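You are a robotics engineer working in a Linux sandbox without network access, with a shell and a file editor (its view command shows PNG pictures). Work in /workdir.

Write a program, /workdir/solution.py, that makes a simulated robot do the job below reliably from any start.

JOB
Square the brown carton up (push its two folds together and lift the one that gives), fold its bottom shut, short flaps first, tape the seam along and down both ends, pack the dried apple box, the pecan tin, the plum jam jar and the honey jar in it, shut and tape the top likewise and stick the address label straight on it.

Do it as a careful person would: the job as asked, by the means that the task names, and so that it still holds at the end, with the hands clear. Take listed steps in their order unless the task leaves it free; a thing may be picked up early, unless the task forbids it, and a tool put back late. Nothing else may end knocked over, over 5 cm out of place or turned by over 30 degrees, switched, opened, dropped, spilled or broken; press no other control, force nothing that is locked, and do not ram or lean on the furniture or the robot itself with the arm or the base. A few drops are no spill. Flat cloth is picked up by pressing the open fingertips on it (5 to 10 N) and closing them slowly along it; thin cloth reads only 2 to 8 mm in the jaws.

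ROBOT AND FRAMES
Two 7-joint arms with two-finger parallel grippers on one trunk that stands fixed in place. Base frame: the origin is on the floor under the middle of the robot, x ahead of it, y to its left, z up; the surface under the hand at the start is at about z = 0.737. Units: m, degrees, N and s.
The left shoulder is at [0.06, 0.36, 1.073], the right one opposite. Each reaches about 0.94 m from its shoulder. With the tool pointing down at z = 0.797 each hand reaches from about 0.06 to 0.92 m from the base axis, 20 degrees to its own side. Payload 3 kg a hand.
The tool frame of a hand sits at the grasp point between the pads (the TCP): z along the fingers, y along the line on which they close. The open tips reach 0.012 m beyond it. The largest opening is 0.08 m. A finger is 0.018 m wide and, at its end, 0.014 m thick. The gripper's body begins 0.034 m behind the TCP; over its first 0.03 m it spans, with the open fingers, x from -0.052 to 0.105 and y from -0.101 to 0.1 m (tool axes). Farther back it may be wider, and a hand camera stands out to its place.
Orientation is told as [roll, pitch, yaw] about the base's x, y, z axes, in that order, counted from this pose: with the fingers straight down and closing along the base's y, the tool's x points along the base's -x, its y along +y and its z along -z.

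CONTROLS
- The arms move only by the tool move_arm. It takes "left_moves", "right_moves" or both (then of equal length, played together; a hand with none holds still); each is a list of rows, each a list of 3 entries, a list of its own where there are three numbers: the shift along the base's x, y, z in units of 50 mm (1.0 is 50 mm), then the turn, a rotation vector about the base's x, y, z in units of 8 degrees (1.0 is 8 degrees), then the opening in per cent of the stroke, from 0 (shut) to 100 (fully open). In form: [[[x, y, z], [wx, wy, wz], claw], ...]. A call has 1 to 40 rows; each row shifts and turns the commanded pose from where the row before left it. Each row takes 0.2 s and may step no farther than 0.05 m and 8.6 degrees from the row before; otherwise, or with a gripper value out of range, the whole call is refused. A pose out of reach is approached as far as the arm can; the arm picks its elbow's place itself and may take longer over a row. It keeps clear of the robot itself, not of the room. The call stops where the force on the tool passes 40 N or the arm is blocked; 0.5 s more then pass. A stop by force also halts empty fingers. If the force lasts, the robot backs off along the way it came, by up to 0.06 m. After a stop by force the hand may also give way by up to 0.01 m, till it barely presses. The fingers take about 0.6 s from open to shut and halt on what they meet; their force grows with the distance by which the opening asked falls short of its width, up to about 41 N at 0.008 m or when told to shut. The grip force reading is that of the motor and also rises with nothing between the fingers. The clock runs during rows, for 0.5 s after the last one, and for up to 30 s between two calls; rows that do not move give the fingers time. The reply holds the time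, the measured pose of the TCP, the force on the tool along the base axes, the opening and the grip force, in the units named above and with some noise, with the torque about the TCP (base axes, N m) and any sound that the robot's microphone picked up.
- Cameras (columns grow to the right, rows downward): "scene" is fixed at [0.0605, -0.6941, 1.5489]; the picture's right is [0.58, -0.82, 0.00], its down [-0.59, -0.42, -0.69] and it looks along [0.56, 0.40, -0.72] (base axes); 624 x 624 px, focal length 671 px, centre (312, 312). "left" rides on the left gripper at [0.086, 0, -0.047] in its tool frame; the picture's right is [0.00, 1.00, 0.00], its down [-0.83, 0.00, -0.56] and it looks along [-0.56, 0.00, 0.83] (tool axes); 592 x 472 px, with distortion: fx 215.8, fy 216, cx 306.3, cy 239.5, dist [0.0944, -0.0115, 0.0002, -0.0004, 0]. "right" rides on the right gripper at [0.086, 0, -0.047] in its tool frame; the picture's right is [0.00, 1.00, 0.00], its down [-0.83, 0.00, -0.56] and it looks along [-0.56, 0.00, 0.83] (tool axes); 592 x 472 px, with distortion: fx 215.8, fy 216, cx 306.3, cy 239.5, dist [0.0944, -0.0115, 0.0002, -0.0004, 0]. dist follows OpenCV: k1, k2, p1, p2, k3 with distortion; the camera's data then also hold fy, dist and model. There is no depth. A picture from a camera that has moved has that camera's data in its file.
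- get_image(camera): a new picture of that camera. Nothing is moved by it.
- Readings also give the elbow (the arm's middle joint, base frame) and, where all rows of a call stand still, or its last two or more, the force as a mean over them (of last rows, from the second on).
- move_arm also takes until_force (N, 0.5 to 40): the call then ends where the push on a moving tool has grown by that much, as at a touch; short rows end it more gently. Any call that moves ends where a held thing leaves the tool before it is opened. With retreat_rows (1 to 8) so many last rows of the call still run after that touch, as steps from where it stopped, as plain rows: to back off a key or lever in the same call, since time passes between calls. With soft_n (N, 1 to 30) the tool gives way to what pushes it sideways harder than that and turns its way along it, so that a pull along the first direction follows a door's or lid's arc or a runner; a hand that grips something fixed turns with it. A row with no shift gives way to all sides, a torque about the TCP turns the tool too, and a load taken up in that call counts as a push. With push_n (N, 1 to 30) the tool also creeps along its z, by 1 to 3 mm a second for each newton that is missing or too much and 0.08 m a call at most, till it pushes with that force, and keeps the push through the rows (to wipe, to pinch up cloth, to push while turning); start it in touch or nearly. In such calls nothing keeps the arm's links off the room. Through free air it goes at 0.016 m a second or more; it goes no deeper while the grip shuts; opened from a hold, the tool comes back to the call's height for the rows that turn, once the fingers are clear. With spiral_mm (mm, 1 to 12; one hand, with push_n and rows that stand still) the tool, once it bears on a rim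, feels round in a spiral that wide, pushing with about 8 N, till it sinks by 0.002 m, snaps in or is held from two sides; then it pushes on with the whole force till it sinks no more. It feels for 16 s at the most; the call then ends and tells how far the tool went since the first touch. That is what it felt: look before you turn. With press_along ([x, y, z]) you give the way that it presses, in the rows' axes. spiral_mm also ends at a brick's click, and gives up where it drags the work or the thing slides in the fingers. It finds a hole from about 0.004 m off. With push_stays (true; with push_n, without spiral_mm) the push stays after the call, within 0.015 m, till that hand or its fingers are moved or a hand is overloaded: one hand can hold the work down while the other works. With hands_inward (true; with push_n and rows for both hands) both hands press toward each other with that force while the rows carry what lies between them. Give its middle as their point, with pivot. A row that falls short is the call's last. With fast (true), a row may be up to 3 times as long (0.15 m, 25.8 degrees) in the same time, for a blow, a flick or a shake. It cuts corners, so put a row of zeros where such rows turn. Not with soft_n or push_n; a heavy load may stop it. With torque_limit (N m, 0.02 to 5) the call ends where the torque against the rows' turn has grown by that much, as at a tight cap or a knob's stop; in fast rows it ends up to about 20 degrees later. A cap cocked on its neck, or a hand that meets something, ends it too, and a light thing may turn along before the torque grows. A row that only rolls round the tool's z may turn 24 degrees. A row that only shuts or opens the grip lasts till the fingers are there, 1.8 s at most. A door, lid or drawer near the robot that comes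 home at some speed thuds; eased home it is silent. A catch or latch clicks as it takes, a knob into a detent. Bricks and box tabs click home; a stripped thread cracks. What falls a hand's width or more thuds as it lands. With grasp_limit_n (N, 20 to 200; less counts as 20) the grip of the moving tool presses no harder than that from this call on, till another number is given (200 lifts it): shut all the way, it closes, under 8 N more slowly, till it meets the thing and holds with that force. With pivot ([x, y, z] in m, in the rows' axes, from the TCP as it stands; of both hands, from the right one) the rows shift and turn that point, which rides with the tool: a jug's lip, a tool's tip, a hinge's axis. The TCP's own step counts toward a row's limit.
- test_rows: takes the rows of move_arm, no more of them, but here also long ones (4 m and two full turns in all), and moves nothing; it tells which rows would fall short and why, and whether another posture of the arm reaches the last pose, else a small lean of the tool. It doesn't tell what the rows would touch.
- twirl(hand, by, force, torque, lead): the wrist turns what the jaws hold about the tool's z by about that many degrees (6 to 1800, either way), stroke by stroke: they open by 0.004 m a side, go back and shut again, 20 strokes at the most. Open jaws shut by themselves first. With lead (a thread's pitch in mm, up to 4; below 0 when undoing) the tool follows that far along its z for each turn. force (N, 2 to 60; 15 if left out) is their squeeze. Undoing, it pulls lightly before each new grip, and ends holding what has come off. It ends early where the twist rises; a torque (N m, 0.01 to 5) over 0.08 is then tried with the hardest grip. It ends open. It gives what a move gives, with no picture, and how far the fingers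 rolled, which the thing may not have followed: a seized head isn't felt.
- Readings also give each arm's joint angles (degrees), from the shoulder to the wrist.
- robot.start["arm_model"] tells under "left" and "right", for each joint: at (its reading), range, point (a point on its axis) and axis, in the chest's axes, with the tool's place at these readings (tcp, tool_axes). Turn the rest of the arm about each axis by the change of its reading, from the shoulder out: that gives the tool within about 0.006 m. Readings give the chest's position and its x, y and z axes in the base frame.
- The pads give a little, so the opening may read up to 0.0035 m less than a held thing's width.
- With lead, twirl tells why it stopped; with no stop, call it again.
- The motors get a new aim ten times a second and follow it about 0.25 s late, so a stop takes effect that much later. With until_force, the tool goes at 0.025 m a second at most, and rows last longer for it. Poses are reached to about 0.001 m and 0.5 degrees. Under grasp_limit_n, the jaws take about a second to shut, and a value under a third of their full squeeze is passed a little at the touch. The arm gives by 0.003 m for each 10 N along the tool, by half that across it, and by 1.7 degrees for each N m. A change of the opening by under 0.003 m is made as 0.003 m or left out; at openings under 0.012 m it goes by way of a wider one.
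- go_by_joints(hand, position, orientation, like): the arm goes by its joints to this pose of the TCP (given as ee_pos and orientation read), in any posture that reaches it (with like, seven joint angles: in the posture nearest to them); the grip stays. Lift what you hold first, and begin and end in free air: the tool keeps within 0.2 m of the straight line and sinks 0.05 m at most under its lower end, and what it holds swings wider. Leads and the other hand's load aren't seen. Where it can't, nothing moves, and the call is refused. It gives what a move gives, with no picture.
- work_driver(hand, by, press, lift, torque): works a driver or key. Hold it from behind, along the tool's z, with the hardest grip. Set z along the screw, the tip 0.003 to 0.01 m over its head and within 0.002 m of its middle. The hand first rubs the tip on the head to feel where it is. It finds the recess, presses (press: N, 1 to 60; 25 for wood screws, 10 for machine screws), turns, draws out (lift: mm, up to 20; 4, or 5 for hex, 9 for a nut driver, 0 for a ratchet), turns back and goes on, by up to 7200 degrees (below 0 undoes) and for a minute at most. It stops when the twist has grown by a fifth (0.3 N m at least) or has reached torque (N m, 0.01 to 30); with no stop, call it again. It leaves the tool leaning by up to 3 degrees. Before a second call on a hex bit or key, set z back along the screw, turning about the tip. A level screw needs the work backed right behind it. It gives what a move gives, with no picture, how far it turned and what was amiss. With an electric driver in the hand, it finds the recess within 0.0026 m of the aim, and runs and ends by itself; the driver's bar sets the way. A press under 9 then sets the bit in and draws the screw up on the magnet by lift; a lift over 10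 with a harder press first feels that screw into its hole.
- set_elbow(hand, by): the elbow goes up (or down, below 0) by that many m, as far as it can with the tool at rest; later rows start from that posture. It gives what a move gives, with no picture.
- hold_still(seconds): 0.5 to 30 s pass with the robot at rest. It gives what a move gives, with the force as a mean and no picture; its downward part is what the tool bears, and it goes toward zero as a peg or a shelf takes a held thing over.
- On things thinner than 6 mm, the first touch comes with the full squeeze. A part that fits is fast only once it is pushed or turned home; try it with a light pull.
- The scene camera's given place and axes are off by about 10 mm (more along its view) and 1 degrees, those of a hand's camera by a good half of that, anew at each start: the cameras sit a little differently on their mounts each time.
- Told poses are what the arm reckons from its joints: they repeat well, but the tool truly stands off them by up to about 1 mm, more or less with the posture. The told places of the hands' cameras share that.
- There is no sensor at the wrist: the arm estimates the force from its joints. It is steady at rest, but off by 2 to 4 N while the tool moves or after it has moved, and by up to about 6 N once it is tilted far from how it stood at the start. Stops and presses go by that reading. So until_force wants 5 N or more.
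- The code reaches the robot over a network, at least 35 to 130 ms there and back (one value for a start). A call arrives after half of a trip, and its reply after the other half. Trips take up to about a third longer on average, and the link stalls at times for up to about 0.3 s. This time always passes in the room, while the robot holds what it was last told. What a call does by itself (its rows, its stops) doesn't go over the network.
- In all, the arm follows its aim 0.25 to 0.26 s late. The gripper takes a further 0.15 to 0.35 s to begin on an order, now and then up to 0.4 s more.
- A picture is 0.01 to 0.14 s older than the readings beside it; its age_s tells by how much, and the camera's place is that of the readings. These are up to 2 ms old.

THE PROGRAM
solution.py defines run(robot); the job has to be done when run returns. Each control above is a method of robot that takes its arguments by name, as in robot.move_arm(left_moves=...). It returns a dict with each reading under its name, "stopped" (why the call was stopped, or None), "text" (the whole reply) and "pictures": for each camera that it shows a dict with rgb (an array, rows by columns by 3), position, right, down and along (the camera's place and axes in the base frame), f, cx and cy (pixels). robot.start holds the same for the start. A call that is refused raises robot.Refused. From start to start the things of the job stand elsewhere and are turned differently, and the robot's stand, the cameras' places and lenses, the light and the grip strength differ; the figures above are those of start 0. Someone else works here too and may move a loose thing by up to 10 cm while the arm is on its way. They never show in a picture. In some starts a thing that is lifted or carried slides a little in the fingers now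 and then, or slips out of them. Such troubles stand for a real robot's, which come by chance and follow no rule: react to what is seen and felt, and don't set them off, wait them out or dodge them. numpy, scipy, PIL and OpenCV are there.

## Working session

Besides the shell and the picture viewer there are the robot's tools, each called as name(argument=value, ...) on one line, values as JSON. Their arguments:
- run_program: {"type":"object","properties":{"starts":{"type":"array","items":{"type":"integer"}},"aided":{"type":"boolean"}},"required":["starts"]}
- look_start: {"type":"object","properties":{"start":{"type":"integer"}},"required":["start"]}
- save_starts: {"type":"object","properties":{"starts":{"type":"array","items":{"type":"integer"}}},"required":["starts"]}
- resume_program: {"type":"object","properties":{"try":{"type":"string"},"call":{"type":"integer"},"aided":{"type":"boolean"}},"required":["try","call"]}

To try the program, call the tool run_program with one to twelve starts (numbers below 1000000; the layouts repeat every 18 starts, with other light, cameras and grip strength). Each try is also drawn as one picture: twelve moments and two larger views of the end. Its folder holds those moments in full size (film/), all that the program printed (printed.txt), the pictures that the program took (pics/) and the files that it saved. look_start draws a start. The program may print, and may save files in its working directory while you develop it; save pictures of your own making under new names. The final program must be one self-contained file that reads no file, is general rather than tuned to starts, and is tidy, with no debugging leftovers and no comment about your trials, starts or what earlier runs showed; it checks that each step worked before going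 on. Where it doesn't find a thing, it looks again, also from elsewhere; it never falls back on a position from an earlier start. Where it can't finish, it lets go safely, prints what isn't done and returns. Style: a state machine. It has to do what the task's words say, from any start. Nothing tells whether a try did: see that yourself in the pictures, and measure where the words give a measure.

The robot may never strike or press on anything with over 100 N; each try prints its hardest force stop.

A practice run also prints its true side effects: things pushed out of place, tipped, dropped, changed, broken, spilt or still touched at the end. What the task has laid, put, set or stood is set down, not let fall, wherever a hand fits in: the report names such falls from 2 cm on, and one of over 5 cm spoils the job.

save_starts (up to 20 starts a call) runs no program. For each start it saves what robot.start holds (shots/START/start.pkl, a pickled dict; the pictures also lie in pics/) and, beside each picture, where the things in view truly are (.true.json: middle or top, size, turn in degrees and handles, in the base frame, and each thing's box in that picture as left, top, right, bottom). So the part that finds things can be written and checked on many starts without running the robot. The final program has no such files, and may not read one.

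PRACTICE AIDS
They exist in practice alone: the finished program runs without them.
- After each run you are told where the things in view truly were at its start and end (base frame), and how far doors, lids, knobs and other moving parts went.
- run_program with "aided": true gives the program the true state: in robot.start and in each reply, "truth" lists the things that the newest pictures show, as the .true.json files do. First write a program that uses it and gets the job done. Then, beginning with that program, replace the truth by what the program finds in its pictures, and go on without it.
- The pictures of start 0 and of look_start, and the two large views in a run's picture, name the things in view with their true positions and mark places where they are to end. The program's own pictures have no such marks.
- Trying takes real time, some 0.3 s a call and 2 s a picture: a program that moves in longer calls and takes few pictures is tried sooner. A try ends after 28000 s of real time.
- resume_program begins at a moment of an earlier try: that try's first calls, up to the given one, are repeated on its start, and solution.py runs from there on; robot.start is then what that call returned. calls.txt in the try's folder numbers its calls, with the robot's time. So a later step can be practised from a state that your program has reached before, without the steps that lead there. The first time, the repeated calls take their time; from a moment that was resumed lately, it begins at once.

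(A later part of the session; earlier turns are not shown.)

View /workdir/view/m.png

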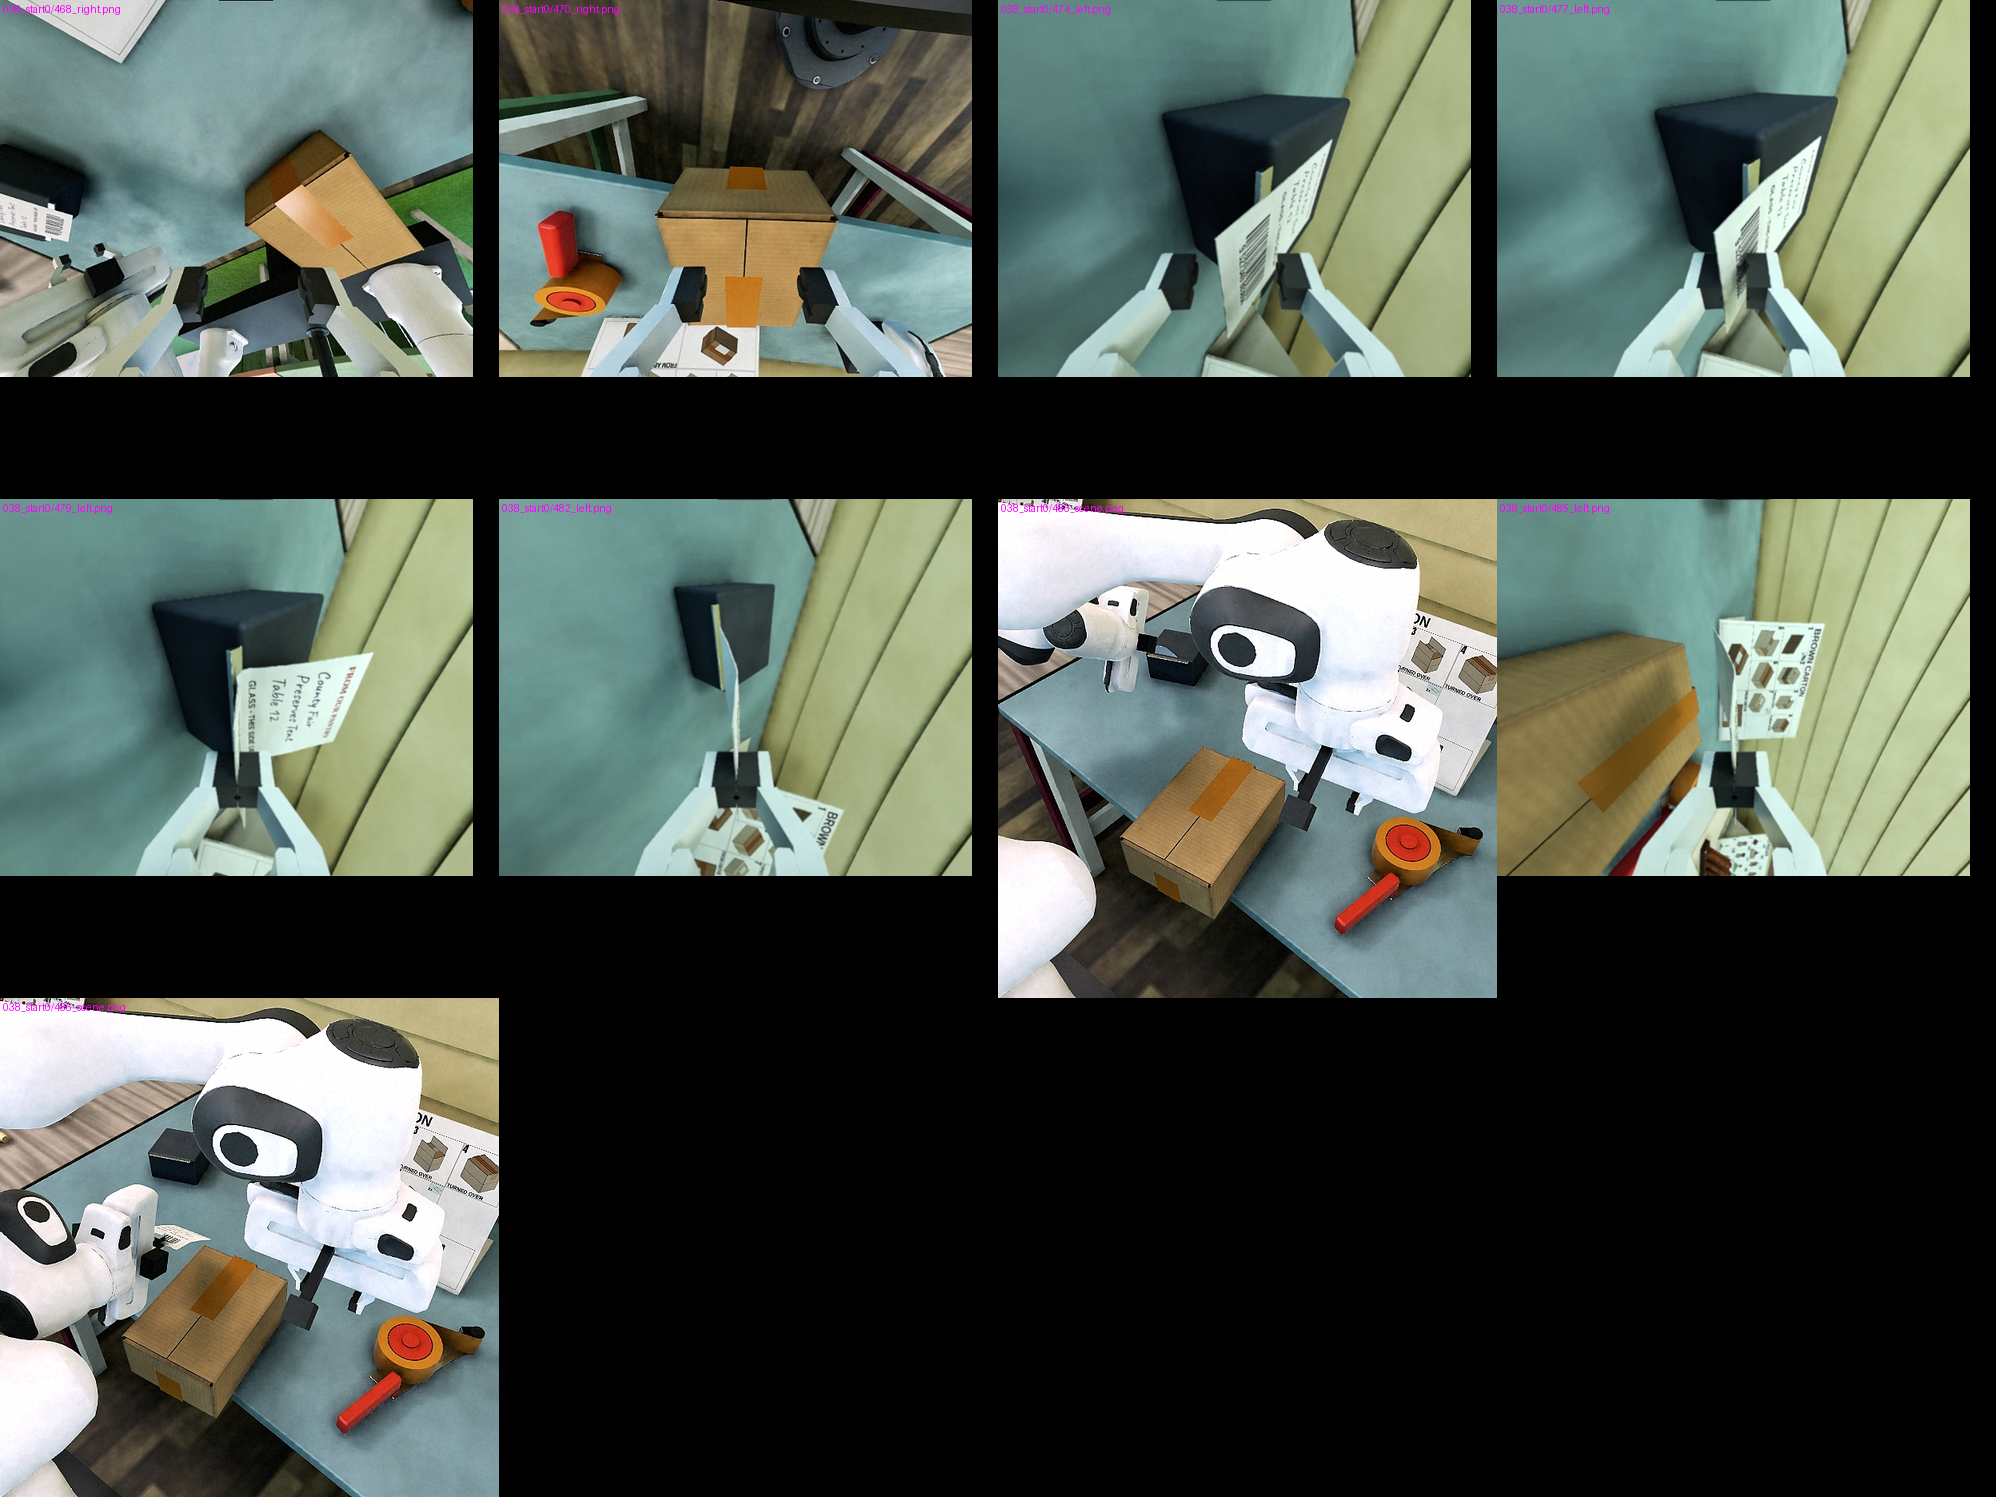

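```bash
cd /workdir && ls . exp src tools && cat src/dev.py
```

```text
.:
exp
pics
runs
shots
solution.py
src
start0
tools
view

exp:
e1.py
e10.py
e11.py
e12.py
e13.py
e14.py
e15.py
e16.py
e17.py
e18.py
e19.py
e2.py
e20.py
e21.py
e22.py
e23.py
e24.py
e25.py
e3.py
e4.py
e5.py
e6.py
e7.py
e8.py
e9.py

src:
base0.py
dev.py

tools:
cam.py
last.sh
mont.py
show.sh
truth.py
import numpy as np, cv2, json, pickle, os
from scipy.spatial.transform import Rotation as Rot
np.set_printoptions(precision=4, suppress=True, linewidth=200)
DOWN = np.diag([-1.0, 1.0, -1.0])
X,Y,Z = np.eye(3)
def rot(a, deg):
    a = np.asarray(a, float)
    return Rot.from_rotvec(a/np.linalg.norm(a)*np.radians(deg)).as_matrix()
def rpy2R(o): return Rot.from_euler('xyz', o, degrees=True).as_matrix() @ DOWN
def R2rpy(R): return Rot.from_matrix(R @ DOWN).as_euler('xyz', degrees=True)
def V(*a): return np.array(a, float)
def unit(v): return np.array(v,float)/np.linalg.norm(v)
def cosd(a): return np.cos(np.radians(a))
def sind(a): return np.sin(np.radians(a))
def tool(z, x):
    z=unit(z); x=unit(x-z*(z@x)); return np.array([x,np.cross(z,x),z]).T
def angle(A,B): return np.degrees(Rot.from_matrix(A@B.T).magnitude())
CAM = V(0.086,0,-0.047)
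CAMR = np.array([[0,1,0],[-0.828,0,-0.561],[-0.561,0,0.828]]).T
def look_pose(c, target, down_hint):
    a = unit(np.array(target,float)-c)
    d = np.array(down_hint,float); d = unit(d-a*(a@d))
    R = Rot.from_matrix(np.array([np.cross(d,a),d,a]).T @ CAMR.T).as_matrix()
    return np.array(c)-R@CAM, R
def log(*a):
    with open('log.txt','a') as f: print(*a,file=f)
H=('left','right')
class Bot:
    def __init__(s, robot):
        s.r = robot; s.last = robot.start; s.n=0; s.T={}
        s.claw = {h: min(100, robot.start[h+'_grip_width']/0.08*100) if robot.start[h+'_gripper_force']<8 else 0 for h in H}
        s.take(robot.start); s.n=0
    def take(s,r):
        s.last={**s.last,**r}; s.n+=1
        tr=r.get('truth') or []
        if isinstance(tr,dict): tr=tr['things']
        s.fresh={t['name']:t for t in tr}; s.T.update(s.fresh)
        return r
    def pos(s, h): return np.array(s.last[h+'_ee_pos'])
    def R(s, h): return rpy2R(s.last[h+'_orientation'])
    def F(s, h): return np.array(s.last[h+'_force'])
    def state(s,h):
        l=s.last
        f=lambda v,k=1,d=0: ','.join('%.*f'%(d,x*k) for x in v)
        return f"{h[0].upper()} {f(l[h+'_ee_pos'],1000)} o{f(l[h+'_orientation'])} F{f(l[h+'_force'],1,1)} w{l[h+'_grip_width']*1000:.1f}"+(f" M{f(l[h+'_moment'],1,2)}" if s.moments else '')
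    moments=False
    def angles(s):
        return ' '.join(''.join(w[0] for w in n.split()[2:])+'=%d'%t['now'] for n,t in sorted(s.fresh.items()) if 'now' in t and 'carton' in n and abs(t['now'])>=1 and 'back wall' not in n)
    def thing(s,n):
        t=s.fresh.get(n)
        return f"{n.split()[-1]}:{t['centre']} y{t['yaw']:.0f} t{t['tilt']}" if t else ''
    def path(s, step=0.04, turn=7.5, claw=None, tag='', **kw):
        P={h:kw.pop(h) for h in H if h in kw}
        P={h:([v] if isinstance(v,tuple) else list(v)) for h,v in P.items()}
        if claw is not None:
            for h in P: s.claw[h]=claw[h] if isinstance(claw,dict) else claw
        cur={h:(s.pos(h),s.R(h)) for h in P}; seq=[]
        for k in range(max(len(v) for v in P.values())):
            nx={h:P[h][min(k,len(P[h])-1)] for h in P}
            nx={h:(cur[h][0] if v[0] is None else np.array(v[0],float),cur[h][1] if v[1] is None else v[1]) for h,v in nx.items()}
            n=int(max([1]+[np.ceil(np.linalg.norm(nx[h][0]-cur[h][0])/step-1e-6) for h in P]+[np.ceil(angle(nx[h][1],cur[h][1])/turn-1e-6) for h in P]))
            for i in range(1,n+1):
                seq.append({h:(cur[h][0]+(nx[h][0]-cur[h][0])*i/n, Rot.from_rotvec(Rot.from_matrix(nx[h][1]@cur[h][1].T).as_rotvec()*i/n).as_matrix()@cur[h][1]) for h in P})
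            cur=nx
        for a in range(0,len(seq),40):
            rows={}
            for h in P:
                p,R=s.pos(h),s.R(h); rr=[]
                for q in seq[a:a+40]:
                    dp=(q[h][0]-p); dr=Rot.from_matrix(q[h][1]@R.T).as_rotvec()
                    dp*=min(1,0.0495/(np.linalg.norm(dp)+1e-9)); dr*=min(1,np.radians(8.5)/(np.linalg.norm(dr)+1e-9))
                    rr.append([(dp/0.05).tolist(),(np.degrees(dr)/8).tolist(),float(s.claw[h])]); p=p+dp; R=Rot.from_rotvec(dr).as_matrix()@R
                rows[h+'_moves']=rr
            s.take(s.r.move_arm(**rows,**kw))
            if s.last['stopped']: break
        s.report(tag,P,cur)
        return s.last
    def report(s,tag,hands,cur=None):
        extra=[l for l in s.last['text'].split('\n') if not l.startswith(('left_','right_','chest','t:')) and 'joints allow' not in l and ' so far' not in l]
        log(f"#{s.n} {tag}",' | '.join(s.state(h)+((' e%.0f/%.0f'%(1000*np.linalg.norm(cur[h][0]-s.pos(h)),angle(cur[h][1],s.R(h)))) if cur else '') for h in hands),' '.join(extra)[:250],*([s.angles()]+[s.thing(n) for n in s.watch] if s.verbose else []))
    verbose=False
    def move(s,h,p=None,R=None,**kw): return s.path(**{h:(p,R)},**kw)
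    def grip(s,claw,*hands,**kw):
        for h in hands: s.claw[h]=claw
        s.take(s.r.move_arm(**{h+'_moves':[[[0,0,0],[0,0,0],claw]]*2 for h in hands},**kw)); s.report('grip',hands)
    def still(s,t,*hands):
        s.take(s.r.hold_still(seconds=t)); s.report('still',hands)
    def pic(s,c='scene',tag=''):
        r=s.take(s.r.get_image(camera=c)); log(f"#{s.n} pic {c} {tag}",s.angles(),*[s.thing(n) for n in s.watch]); return r['pictures'][c]
    watch=['brown carton']
    def joints(s,h): return s.last[h+'_joint angles']
def carton(b):
    T=b.fresh; g=lambda n:V(*T['brown carton'+n]['centre'])
    if 'brown carton left wall' in T and 'brown carton right wall' in T:
        l,r=g(' left wall'),g(' right wall'); c=(l+r)/2; u=unit(r-l)
    else:
        t=T['brown carton inside']; c=V(*t['top']); u=V(cosd(t['yaw']),sind(t['yaw']),0)
    c[2]=0; log('carton',c,np.degrees(np.arctan2(u[1],u[0])).round(1)); return c,u
```

```bash
cd /workdir && for e in e1 e3 e7 e9; do echo "=== $e"; cat exp/$e.py; done
```

```text
=== e1
def run(robot):
    b=Bot(robot); b.verbose=True
    c=V(*b.T['brown carton']['centre']); z0=c[2]-0.002
    yaw=-100.3; u=V(cosd(yaw),sind(yaw),0); f=np.cross(Z,u)   # u: to the right, f: forward
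    o=V(c[0],c[1],z0)
    hinge=o+u*(0.12-0.012)+Z*0.004
    def pose(th,comp,lean,sh):
        r=cosd(th)*u+sind(th)*Z; t=sind(th)*u-cosd(th)*Z
        n=cosd(lean)*u+sind(lean)*Z; zt=sind(lean)*u-cosd(lean)*Z
        P=hinge+(0.17-comp)*r+sh*u
        out=max(0.004*(t@n),0.004*n[2])
        return (P+n*(0.009+out)-zt*0.003,tool(zt,n))
    def stop(lean,sh):
        n=-cosd(lean)*u+sind(lean)*Z; zt=-sind(lean)*u-cosd(lean)*Z
        corner=hinge-u*(0.24-sh)+Z*(-0.002+0.016*max(0,-sind(lean)))
        return (corner+n*0.009-zt*0.012,tool(zt,n))
    p,R=pose(2,-0.02,15,0); pl,Rl=stop(-3,0)
    b.path(left=(pl+Z*0.1,Rl),right=(p+Z*0.1,R),claw=50)
    b.path(left=(pl,Rl),right=(p,R),step=0.02)
    b.path(right=pose(2,0.011,15,0),step=0.003); b.pic()
    b.path(right=[pose(6,0.013,15,0),pose(10,0.015,15,0)],step=0.005)
    b.path(right=[pose(20,0.005,15,0),pose(30,0.002,20,0)],step=0.01)
    for th,ll,sh in ((40,-5,0.03),(50,-10,0.06),(60,-17,0.08),(70,-17,0.08),(75,-17,0.08)):
        b.path(right=pose(th,0.001,35,sh),left=stop(ll,sh),step=0.01)
    b.pic(); b.pic('left')
    b.path(left=stop(-17,0.04),step=0.005)
    b.move('left',b.pos('left')+Z*0.1);b.move('left',pl-u*0.2+Z*0.2); b.pic()
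    for th in (80,90,100,110,120,130):
        b.path(right=pose(th,0.002,35,0.08),step=0.01,tag=str(th))
    b.pic()
    for th in (120,110,100,90,80):
        b.path(right=pose(th,0.0,35,0.08),step=0.01,tag=str(th))
    b.move('right',b.pos('right')+u*0.05,step=0.004);b.pic()
    b.still(5); b.pic()
=== e3
def run(robot):
    b=Bot(robot); b.verbose=True
    yaw=-100.3; u=V(cosd(yaw),sind(yaw),0); f=np.cross(Z,u)
    o=V(0.611,-0.296,0.737)
    R=tool(-Z*cosd(15)+u*sind(15),-u)
    def top(th,comp):
        return (o-u*0.085+0.17*(cosd(th)*u+sind(th)*Z)+Z*(0.008+0.014-comp),R)
    b.path(left=top(77,-0.06))
    b.path(left=top(77,-0.005),step=0.02)
    b.path(left=[top(77,0.001)]*5,push_n=15,push_stays=True,press_along=[0,0,-1])
    b.move('right',b.pos('right')+u*0.03+Z*0.02,step=0.02)
    b.path(left=[top(th,0.001) for th in (80,85,90)],step=0.01,push_n=15,push_stays=True,press_along=[0,0,-1])
    b.move('right',o+u*0.15-f*0.2+Z*0.25,rpy2R([0,0,20]))
    b.pic('right')
    b.path(left=[top(th,0.001) for th in (95,100,105,110,115)],step=0.01,push_n=10,push_stays=True,press_along=[0,0,-1])
    for mx in (160,):
        b.path(left=[top(th,0.001) for th in np.linspace(120,mx,6)],step=0.015,tag=str(mx))
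        b.still(2,'left')
        for a in (150,140,130,120,110,100,90):
            if a<mx: b.path(left=[top(a+5,-0.002),top(a,-0.003)],step=0.015,tag=str(a))
        b.path(left=top(90,-0.03))
        b.pic('right')
    b.still(20); b.pic()
=== e7
def run(robot):
    b=Bot(robot); b.verbose=True
    b.pic()
    pl,pr=b.pos('left'),b.pos('right'); u=unit(pr-pl); u[2]=0; f=np.cross(Z,u)
    C=V(0.604,-0.312,0.826)
    k=dict(push_n=8,hands_inward=True)
    E=V(0.58,-0.30,0)
    seq={h:[] for h in H}
    for ph in np.linspace(0,90,13):
        c=C+(E-C)*ph/90; c[2]=0.737+0.1355*sind(ph)+0.089*cosd(ph)+0.012
        Q=rot(Z,11.5*ph/90)@rot(-u,ph)
        for h in H: seq[h].append((c+Q@(b.pos(h)-C),Q@b.R(h)))
    b.path(**seq,step=0.025,turn=8,**k); b.pic()
    log(b.joints('left'),b.joints('right'))
    b.path(**{h:(b.pos(h)-Z*0.012,None) for h in H},step=0.003,**k)
    b.path(left=(b.pos('left')+Y*0.04,None),right=(b.pos('right')-Y*0.04,None),step=0.02)
    b.path(left=(b.pos('left')+Z*0.25,None),right=(b.pos('right')+Z*0.25,None))
    b.path(left=(V(0.55,-0.05,1.12),DOWN),right=(V(0.55,-0.55,1.12),DOWN))
    b.pic(); 
    for n,t in b.fresh.items():
        if 'carton' in n: log(n,t.get('centre'),t.get('pivot'),t.get('now'))
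=== e9
def run(robot):
    b=Bot(robot); b.verbose=True; b.pic()
    C,u=carton(b); C[2]=0.920; f=np.cross(Z,u)
    def at(s,r,a,lean):
        R=rot(f*s,lean)@tool(-Z,-f)
        P=C+s*u*(0.122-r*sind(a))+Z*(r*cosd(a)+0.002)+f*0.026+s*u*0.007*np.clip(3*cosd(a),-1,1)
        yy=R[:,1]*np.sign(R[:,1]@u*s)
        return (P+yy*0.047-R[:,2]*0.012,R)
    def go(r,aa,**k): b.path(right=[at(1,r,a,5) for a in aa],left=[at(-1,r,a,5) for a in aa],step=0.015,**k)
    log(at(1,0.05,0,5))
    b.claw=dict(left=100,right=100)
    go(0.12,(-10,)); go(0.06,(-12,))
    go(0.05,(10,25,40,55,70,85,100,112,125)); b.pic()
    go(0.05,(110,90,70,50,30)); go(0.12,(10,)); b.pic()
    b.move('left',V(0.5,0.05,1.1),DOWN)
    C,u=carton(b); C[2]=0.920; f=np.cross(Z,u)
    g=C-f*0.087+Z*0.078; R=tool(-Z,-u)
    b.move('right',g+Z*0.05,R,claw=40); b.move('right',g,R,step=0.02); b.grip(0,'right')
    E=V(0.57,-0.26,0.92); tot=-np.degrees(np.arctan2(u[1],u[0]))
    b.path(right=[(C+(E-C)*t+rot(Z,tot*t)@(g-C),rot(Z,tot*t)@R) for t in np.linspace(0,1,20)])
    b.grip(40,'right'); b.move('right',b.pos('right')+Z*0.06); b.pic()
    C,u=carton(b); C[2]=0.924; f=np.cross(Z,u)
    def at(s,r,a):
        n=-s*f; R=tool(n*sind(55)-Z*cosd(55),Z)
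        P=C+s*f*(0.087-r*sind(a)+0.002*cosd(a))+Z*(r*cosd(a)+0.002*sind(a))
        return (P-R@V(-0.009 if a>35 else 0.009,0,0.012),R)
    def go(r,aa,**k): b.path(right=[at(-1,r,a) for a in aa],left=[at(1,r,a) for a in aa],step=0.015,**k)
    b.path(right=(at(-1,0.1,-25)[0]+Z*0.05,DOWN),claw=100)
    b.path(right=at(-1,0.1,-25),left=at(1,0.1,-25),claw=100); go(0.06,(-10,)); b.pic()
    for a in (10,20,30,45,60,75,90,100): go(0.05,(a,),tag=str(a))
    b.pic()
    go(0.05,(80,60,40,20)); b.pic()
```

```bash
cd /workdir && for e in e12 e13 e14 e15 e16; do echo "=== $e"; cat exp/$e.py; done
```

```text
=== e12
def run(robot):
    b=Bot(robot); b.verbose=True
    b.path(**{h:(b.pos(h)+Z*0.1,None) for h in H})
    b.move('left',V(0.5,0.05,1.1),DOWN); b.pic()
    C,u=carton(b); C[2]=0.920; f=np.cross(Z,u)
    g=C-f*0.087+Z*0.078; R=tool(-Z,-u)
    b.move('right',g+Z*0.05,R,claw=40); b.move('right',g,R,step=0.02); b.grip(0,'right')
    E=V(0.57,-0.26,0.92); tot=-np.degrees(np.arctan2(u[1],u[0]))
    b.path(right=[(C+(E-C)*t+rot(Z,tot*t)@(g-C),rot(Z,tot*t)@R) for t in np.linspace(0,1,20)])
    b.grip(40,'right'); b.move('right',b.pos('right')+Z*0.06); b.pic()
    C,u=carton(b); C[2]=0.924; f=np.cross(Z,u)
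    def at(s,r,a,lean=55):
        n=-s*f; R=tool(n*sind(lean)-Z*cosd(lean),Z)
        P=C+s*f*(0.087-r*sind(a)+0.002*cosd(a))+Z*(r*cosd(a)+0.002*sind(a))
        N=s*f*cosd(a)+Z*sind(a)
        return (P-R[:,2]*0.012+N*0.009*abs(N@R[:,0]),R)
    def go(r,aa,**k): b.path(right=[at(-1,r,a) for a in aa],left=[at(1,r,a) for a in aa],step=0.015,**k)
    def sh(s,r,a):
        R=tool(-Z,f)
        P=C+s*u*(0.122-r*sind(a))+Z*(r*cosd(a)-0.002)-f*0.026+s*u*0.007*np.clip(3*cosd(a),-1,1)
        return (P+s*u*0.047-R[:,2]*0.012,R)
    b.path(right=(at(-1,0.1,-25)[0]+Z*0.05,DOWN),claw=100)
    for over in (0,131,137,143):
        if over:
            for s in (1,-1):
                b.path(right=sh(s,0.15,20)); b.path(right=[sh(s,0.05,a) for a in (60,90,110,over)],step=0.015); b.still(15,'right')
                b.path(right=[sh(s,0.05,a) for a in (110,90,60)]+[sh(s,0.15,20)],step=0.015)
            b.pic(); C,u=carton(b); C[2]=0.924; f=np.cross(Z,u)
        b.path(right=at(-1,0.12,-25),left=at(1,0.12,-25),claw=100); go(0.07,(-10,))
        for a in (10,15,20,25,30,35,40):
            go(0.07,(a,),tag=str(a))
            if abs(b.F('left')[1])>25: b.still(5,*H); break
        else: break
        go(0.07,(-10,)); b.path(right=at(-1,0.15,-25),left=at(1,0.2,-50))
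    b.pic()
=== e13
def run(robot):
    b=Bot(robot); b.verbose=True; b.pic()
    C,u=carton(b); C[2]=0.924; f=np.cross(Z,u)
    def at(s,r,a,lean=55):
        n=-s*f; R=tool(n*sind(lean)-Z*cosd(lean),Z)
        P=C+s*f*(0.087-r*sind(a)+0.002*cosd(a))+Z*(r*cosd(a)+0.002*sind(a))
        N=s*f*cosd(a)+Z*sind(a)
        return (P-R[:,2]*0.012+N*0.009*abs(N@R[:,0]),R)
    def go(r,aa,**k): b.path(right=[at(-1,r,a) for a in aa],left=[at(1,r,a) for a in aa],step=0.015,**k)
    go(0.055,(50,)); go(0.04,(65,80,90)); go(0.04,(95,)); b.still(10,*H); b.pic()
    go(0.04,(80,60,40)); go(0.08,(0,)); go(0.15,(-30,))
    b.path(left=(V(0.45,-0.1,1.1),DOWN),right=(V(0.55,-0.55,1.05),DOWN)); b.pic()
    t=b.T['red tape gun']; c=V(*t['centre']); gx=V(cosd(t['yaw']),sind(t['yaw']),0); gy=np.cross(Z,gx)
    g=V(-0.052,-0.0175)
    R=tool(-Z,-gx); p=c+g[0]*gx+g[1]*gy
    b.move('right',p+Z*0.1,R,claw=60); b.move('right',p,R,step=0.02); b.move('right',p,R)
    b.grip(0,'right'); b.move('right',p+Z*0.03,R,step=0.01); b.move('right',p+Z*0.3,R,step=0.02)
    r=V(-0.1935,-0.033,0)
    def gun(P,e):
        R=tool(f,-u*cosd(e)+Z*sind(e)); return (P-R@r,R)
    b.path(right=gun(C+u*0.16+Z*0.08,100),step=0.03,turn=5); b.pic()
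    C,u=carton(b); C[2]=0.926; f=np.cross(Z,u)
    RL=rot(Z,-30)@rot(f,-10)@tool(-Z,-u)
    b.move('left',C-u*0.05+Z*0.09,RL); b.move('left',C-u*0.05+Z*0.014,RL,step=0.01)
    b.path(left=[(None,None)]*8,push_n=25,push_stays=True,press_along=[0,0,-1])
    b.pic('left'); b.pic('right'); b.pic(); carton(b)
    log(b.joints('left'),b.joints('right'))
=== e14
def run(robot):
    b=Bot(robot); b.verbose=True; b.claw['right']=0
    C=V(0.5715,-0.264,0.926); u=V(cosd(.5),sind(.5),0); f=np.cross(Z,u)
    r=V(-0.1935,-0.033,0)
    def gun(x,z,e):
        R=tool(f,-u*cosd(e)+Z*sind(e)); return (C+u*x+Z*z-R@r,R)
    b.pic()
    b.path(right=gun(0.15,-0.05,105),step=0.02)
    for x in (0.138,0.134,0.130,0.126): b.path(right=gun(x,-0.05,105),step=0.005)
    b.pic()
    for z in (-0.04,-0.02,0): b.path(right=gun(0.126,z,105),step=0.005)
    b.pic()
    b.path(right=[gun(0.124+0.006*cosd(a),0.009*sind(a),105) for a in (20,45,70,90)],step=0.005); b.pic('left')
    for x in (0.11,0.09,0.07): b.path(right=gun(x,0.009,105),step=0.005)
    b.pic(); b.pic('left')
=== e15
def run(robot):
    b=Bot(robot); b.verbose=True; b.claw['right']=0
    C=V(0.5715,-0.264,0.926); u=V(cosd(.5),sind(.5),0); f=np.cross(Z,u)
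    r=V(-0.1935,-0.033,0)
    def gun(x,z,e):
        R=tool(f,-u*cosd(e)+Z*sind(e)); return (C+u*x+Z*z-R@r,R)
    b.pic()
    b.path(right=gun(0.02,0.009,100),step=0.01)
    b.move('left',b.pos('left')+Z*0.03)
    RL=tool(-f*sind(55)-Z*cosd(55),Z)
    b.move('left',b.pos('left')+Z*0.03+f*0.15)
    b.move('left',C+f*0.07+Z*0.05,RL); b.move('left',C+f*0.07+Z*0.012,RL,step=0.01)
    b.path(left=[(None,None)]*8,push_n=20,push_stays=True,press_along=[0,0,-1]); b.pic('left')
    b.path(right=[gun(x,0.009,e) for x,e in zip(np.linspace(0.02,-0.12,12),np.linspace(100,20,12))],step=0.025)
    log(b.joints('left'),b.joints('right'))
    b.path(right=[gun(-0.124-0.009*sind(a),0.009*cosd(a),20) for a in (20,45,70,90)],step=0.005)
    for z in (-0.02,-0.055): b.path(right=gun(-0.133,z,20),step=0.01)
    b.pic()
    for e in (30,40,50,55,60,65,70,80):
        b.path(right=[gun(-0.134,-0.055,e-5),gun(-0.134,-0.055,e)],tag=str(e))
        if 'heard' in b.last['text'] and 'rip' not in b.last['text']: break
    b.pic()
    b.path(right=gun(-0.16,-0.055,e),step=0.01)
    b.path(right=gun(-0.19,0.05,e),step=0.02)
    b.move('left',b.pos('left')+Z*0.1)
    b.path(right=(V(0.45,-0.55,1.1),DOWN)); b.pic()
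    b.move('left',*look_pose(C+V(-0.25,0.05,0.08),C-u*0.12,-Z)); b.pic('left')
=== e16
def run(robot):
    b=Bot(robot); b.verbose=True; b.claw['right']=0; z0=0.737
    b.move('left',b.pos('left')+Z*0.08); b.move('left',V(0.5,-0.02,1.05),DOWN)
    c=V(0.584,-0.607,0.766); gx=V(cosd(-16),sind(-16),0); gy=np.cross(Z,gx); R=tool(-Z,-gx); p=c-0.052*gx-0.0175*gy
    b.move('right',p+Z*0.25,R); b.move('right',p+Z*0.02,R); b.move('right',p,R,step=0.005); b.grip(60,'right'); b.move('right',p+Z*0.25,R)
    b.pic(); C,u=carton(b); f=np.cross(Z,u)
    # carton frame: centre of bounding box
    C[2]=z0+0.093; up=0.012
    def both(c,ph,gap,g=12):
        Q=rot(f,ph); d={}
        for h,s in (('left',1),('right',-1)):
            n=-s*f; x=Q@(-Z); l=g*cosd(ph)
            R=tool(n*cosd(l)+x*sind(l),x)
            d[h]=(c+Q@(Z*up)-n*(0.089+gap+0.009*abs(sind(l)))-R[:,2]*0.012,R)
        return d
    for h in H:
        p,R=both(C+Z*0.2,0,0.06)[h]
        like=[40,55,-15,85,105,75,-135] if h=='left' else [-12,35,-20,115,75,98,-155]
        b.take(robot.go_by_joints(hand=h,position=p.tolist(),orientation=R2rpy(R).tolist(),like=like)); b.report('gbj',[h]); log(b.joints(h))
    b.path(**both(C,0,0.02),claw=60,step=0.03); b.pic(); log(b.joints('left'),b.joints('right'))
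    b.path(**both(C,0,0),step=0.005)
    k=dict(push_n=10,hands_inward=True)
    b.path(left=[(None,None)]*8,right=[(None,None)]*8,**k)
    d={h:b.pos(h)-both(C,0,0)[h][0] for h in H}; log(d)
    seq=[both(C+Z*(0.124*sind(ph)+0.093*abs(cosd(ph))-0.093+0.015)-f*0.03*ph/180,ph,0) for ph in np.linspace(0,180,25)]
    b.path(**{h:[(q[h][0]+d[h],q[h][1]) for q in seq] for h in H},step=0.025,turn=8.3,**k)
    b.path(**{h:(b.pos(h)-Z*0.015,None) for h in H},step=0.004,**k); b.pic(); log(b.joints('left'),b.joints('right'))
    b.path(left=(b.pos('left')+f*0.04,None),right=(b.pos('right')-f*0.04,None),step=0.02)
    b.path(**{h:(b.pos(h)+Z*0.2,None) for h in H})
    b.path(left=(V(0.55,-0.1,1.05),DOWN),right=(V(0.55,-0.5,1.05),DOWN)); b.pic()
    C,u=carton(b); u=u*np.sign(u[0]); f=np.cross(Z,u); C[2]=z0+0.097
    def at(s,r,a,lean):
        R=tool(-s*f*sind(lean)-Z*cosd(lean),s*f)
        P=C+s*f*(0.085-r*sind(a))+Z*r*cosd(a); N=-(s*f*cosd(a)+Z*sind(a))
        return (P-R[:,2]*0.012+N*0.009*abs(N@R[:,0]),R)
    def go(r,aa,lean=5,**k): b.path(right=[at(-1,r,a,lean) for a in aa],left=[at(1,r,a,lean) for a in aa],step=0.015,**k)
    b.claw=dict(left=100,right=100)
    go(0.15,(-30,),15); go(0.12,(7,),10); go(0.06,(14,),10); b.pic(); log(b.joints('left'),b.joints('right'))
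    go(0.06,(0,-15,-30,-45,-60,-75,-85)); b.still(6,*H); go(0.06,(-60,-40,-25)); go(0.16,(-25,)); b.pic()
```

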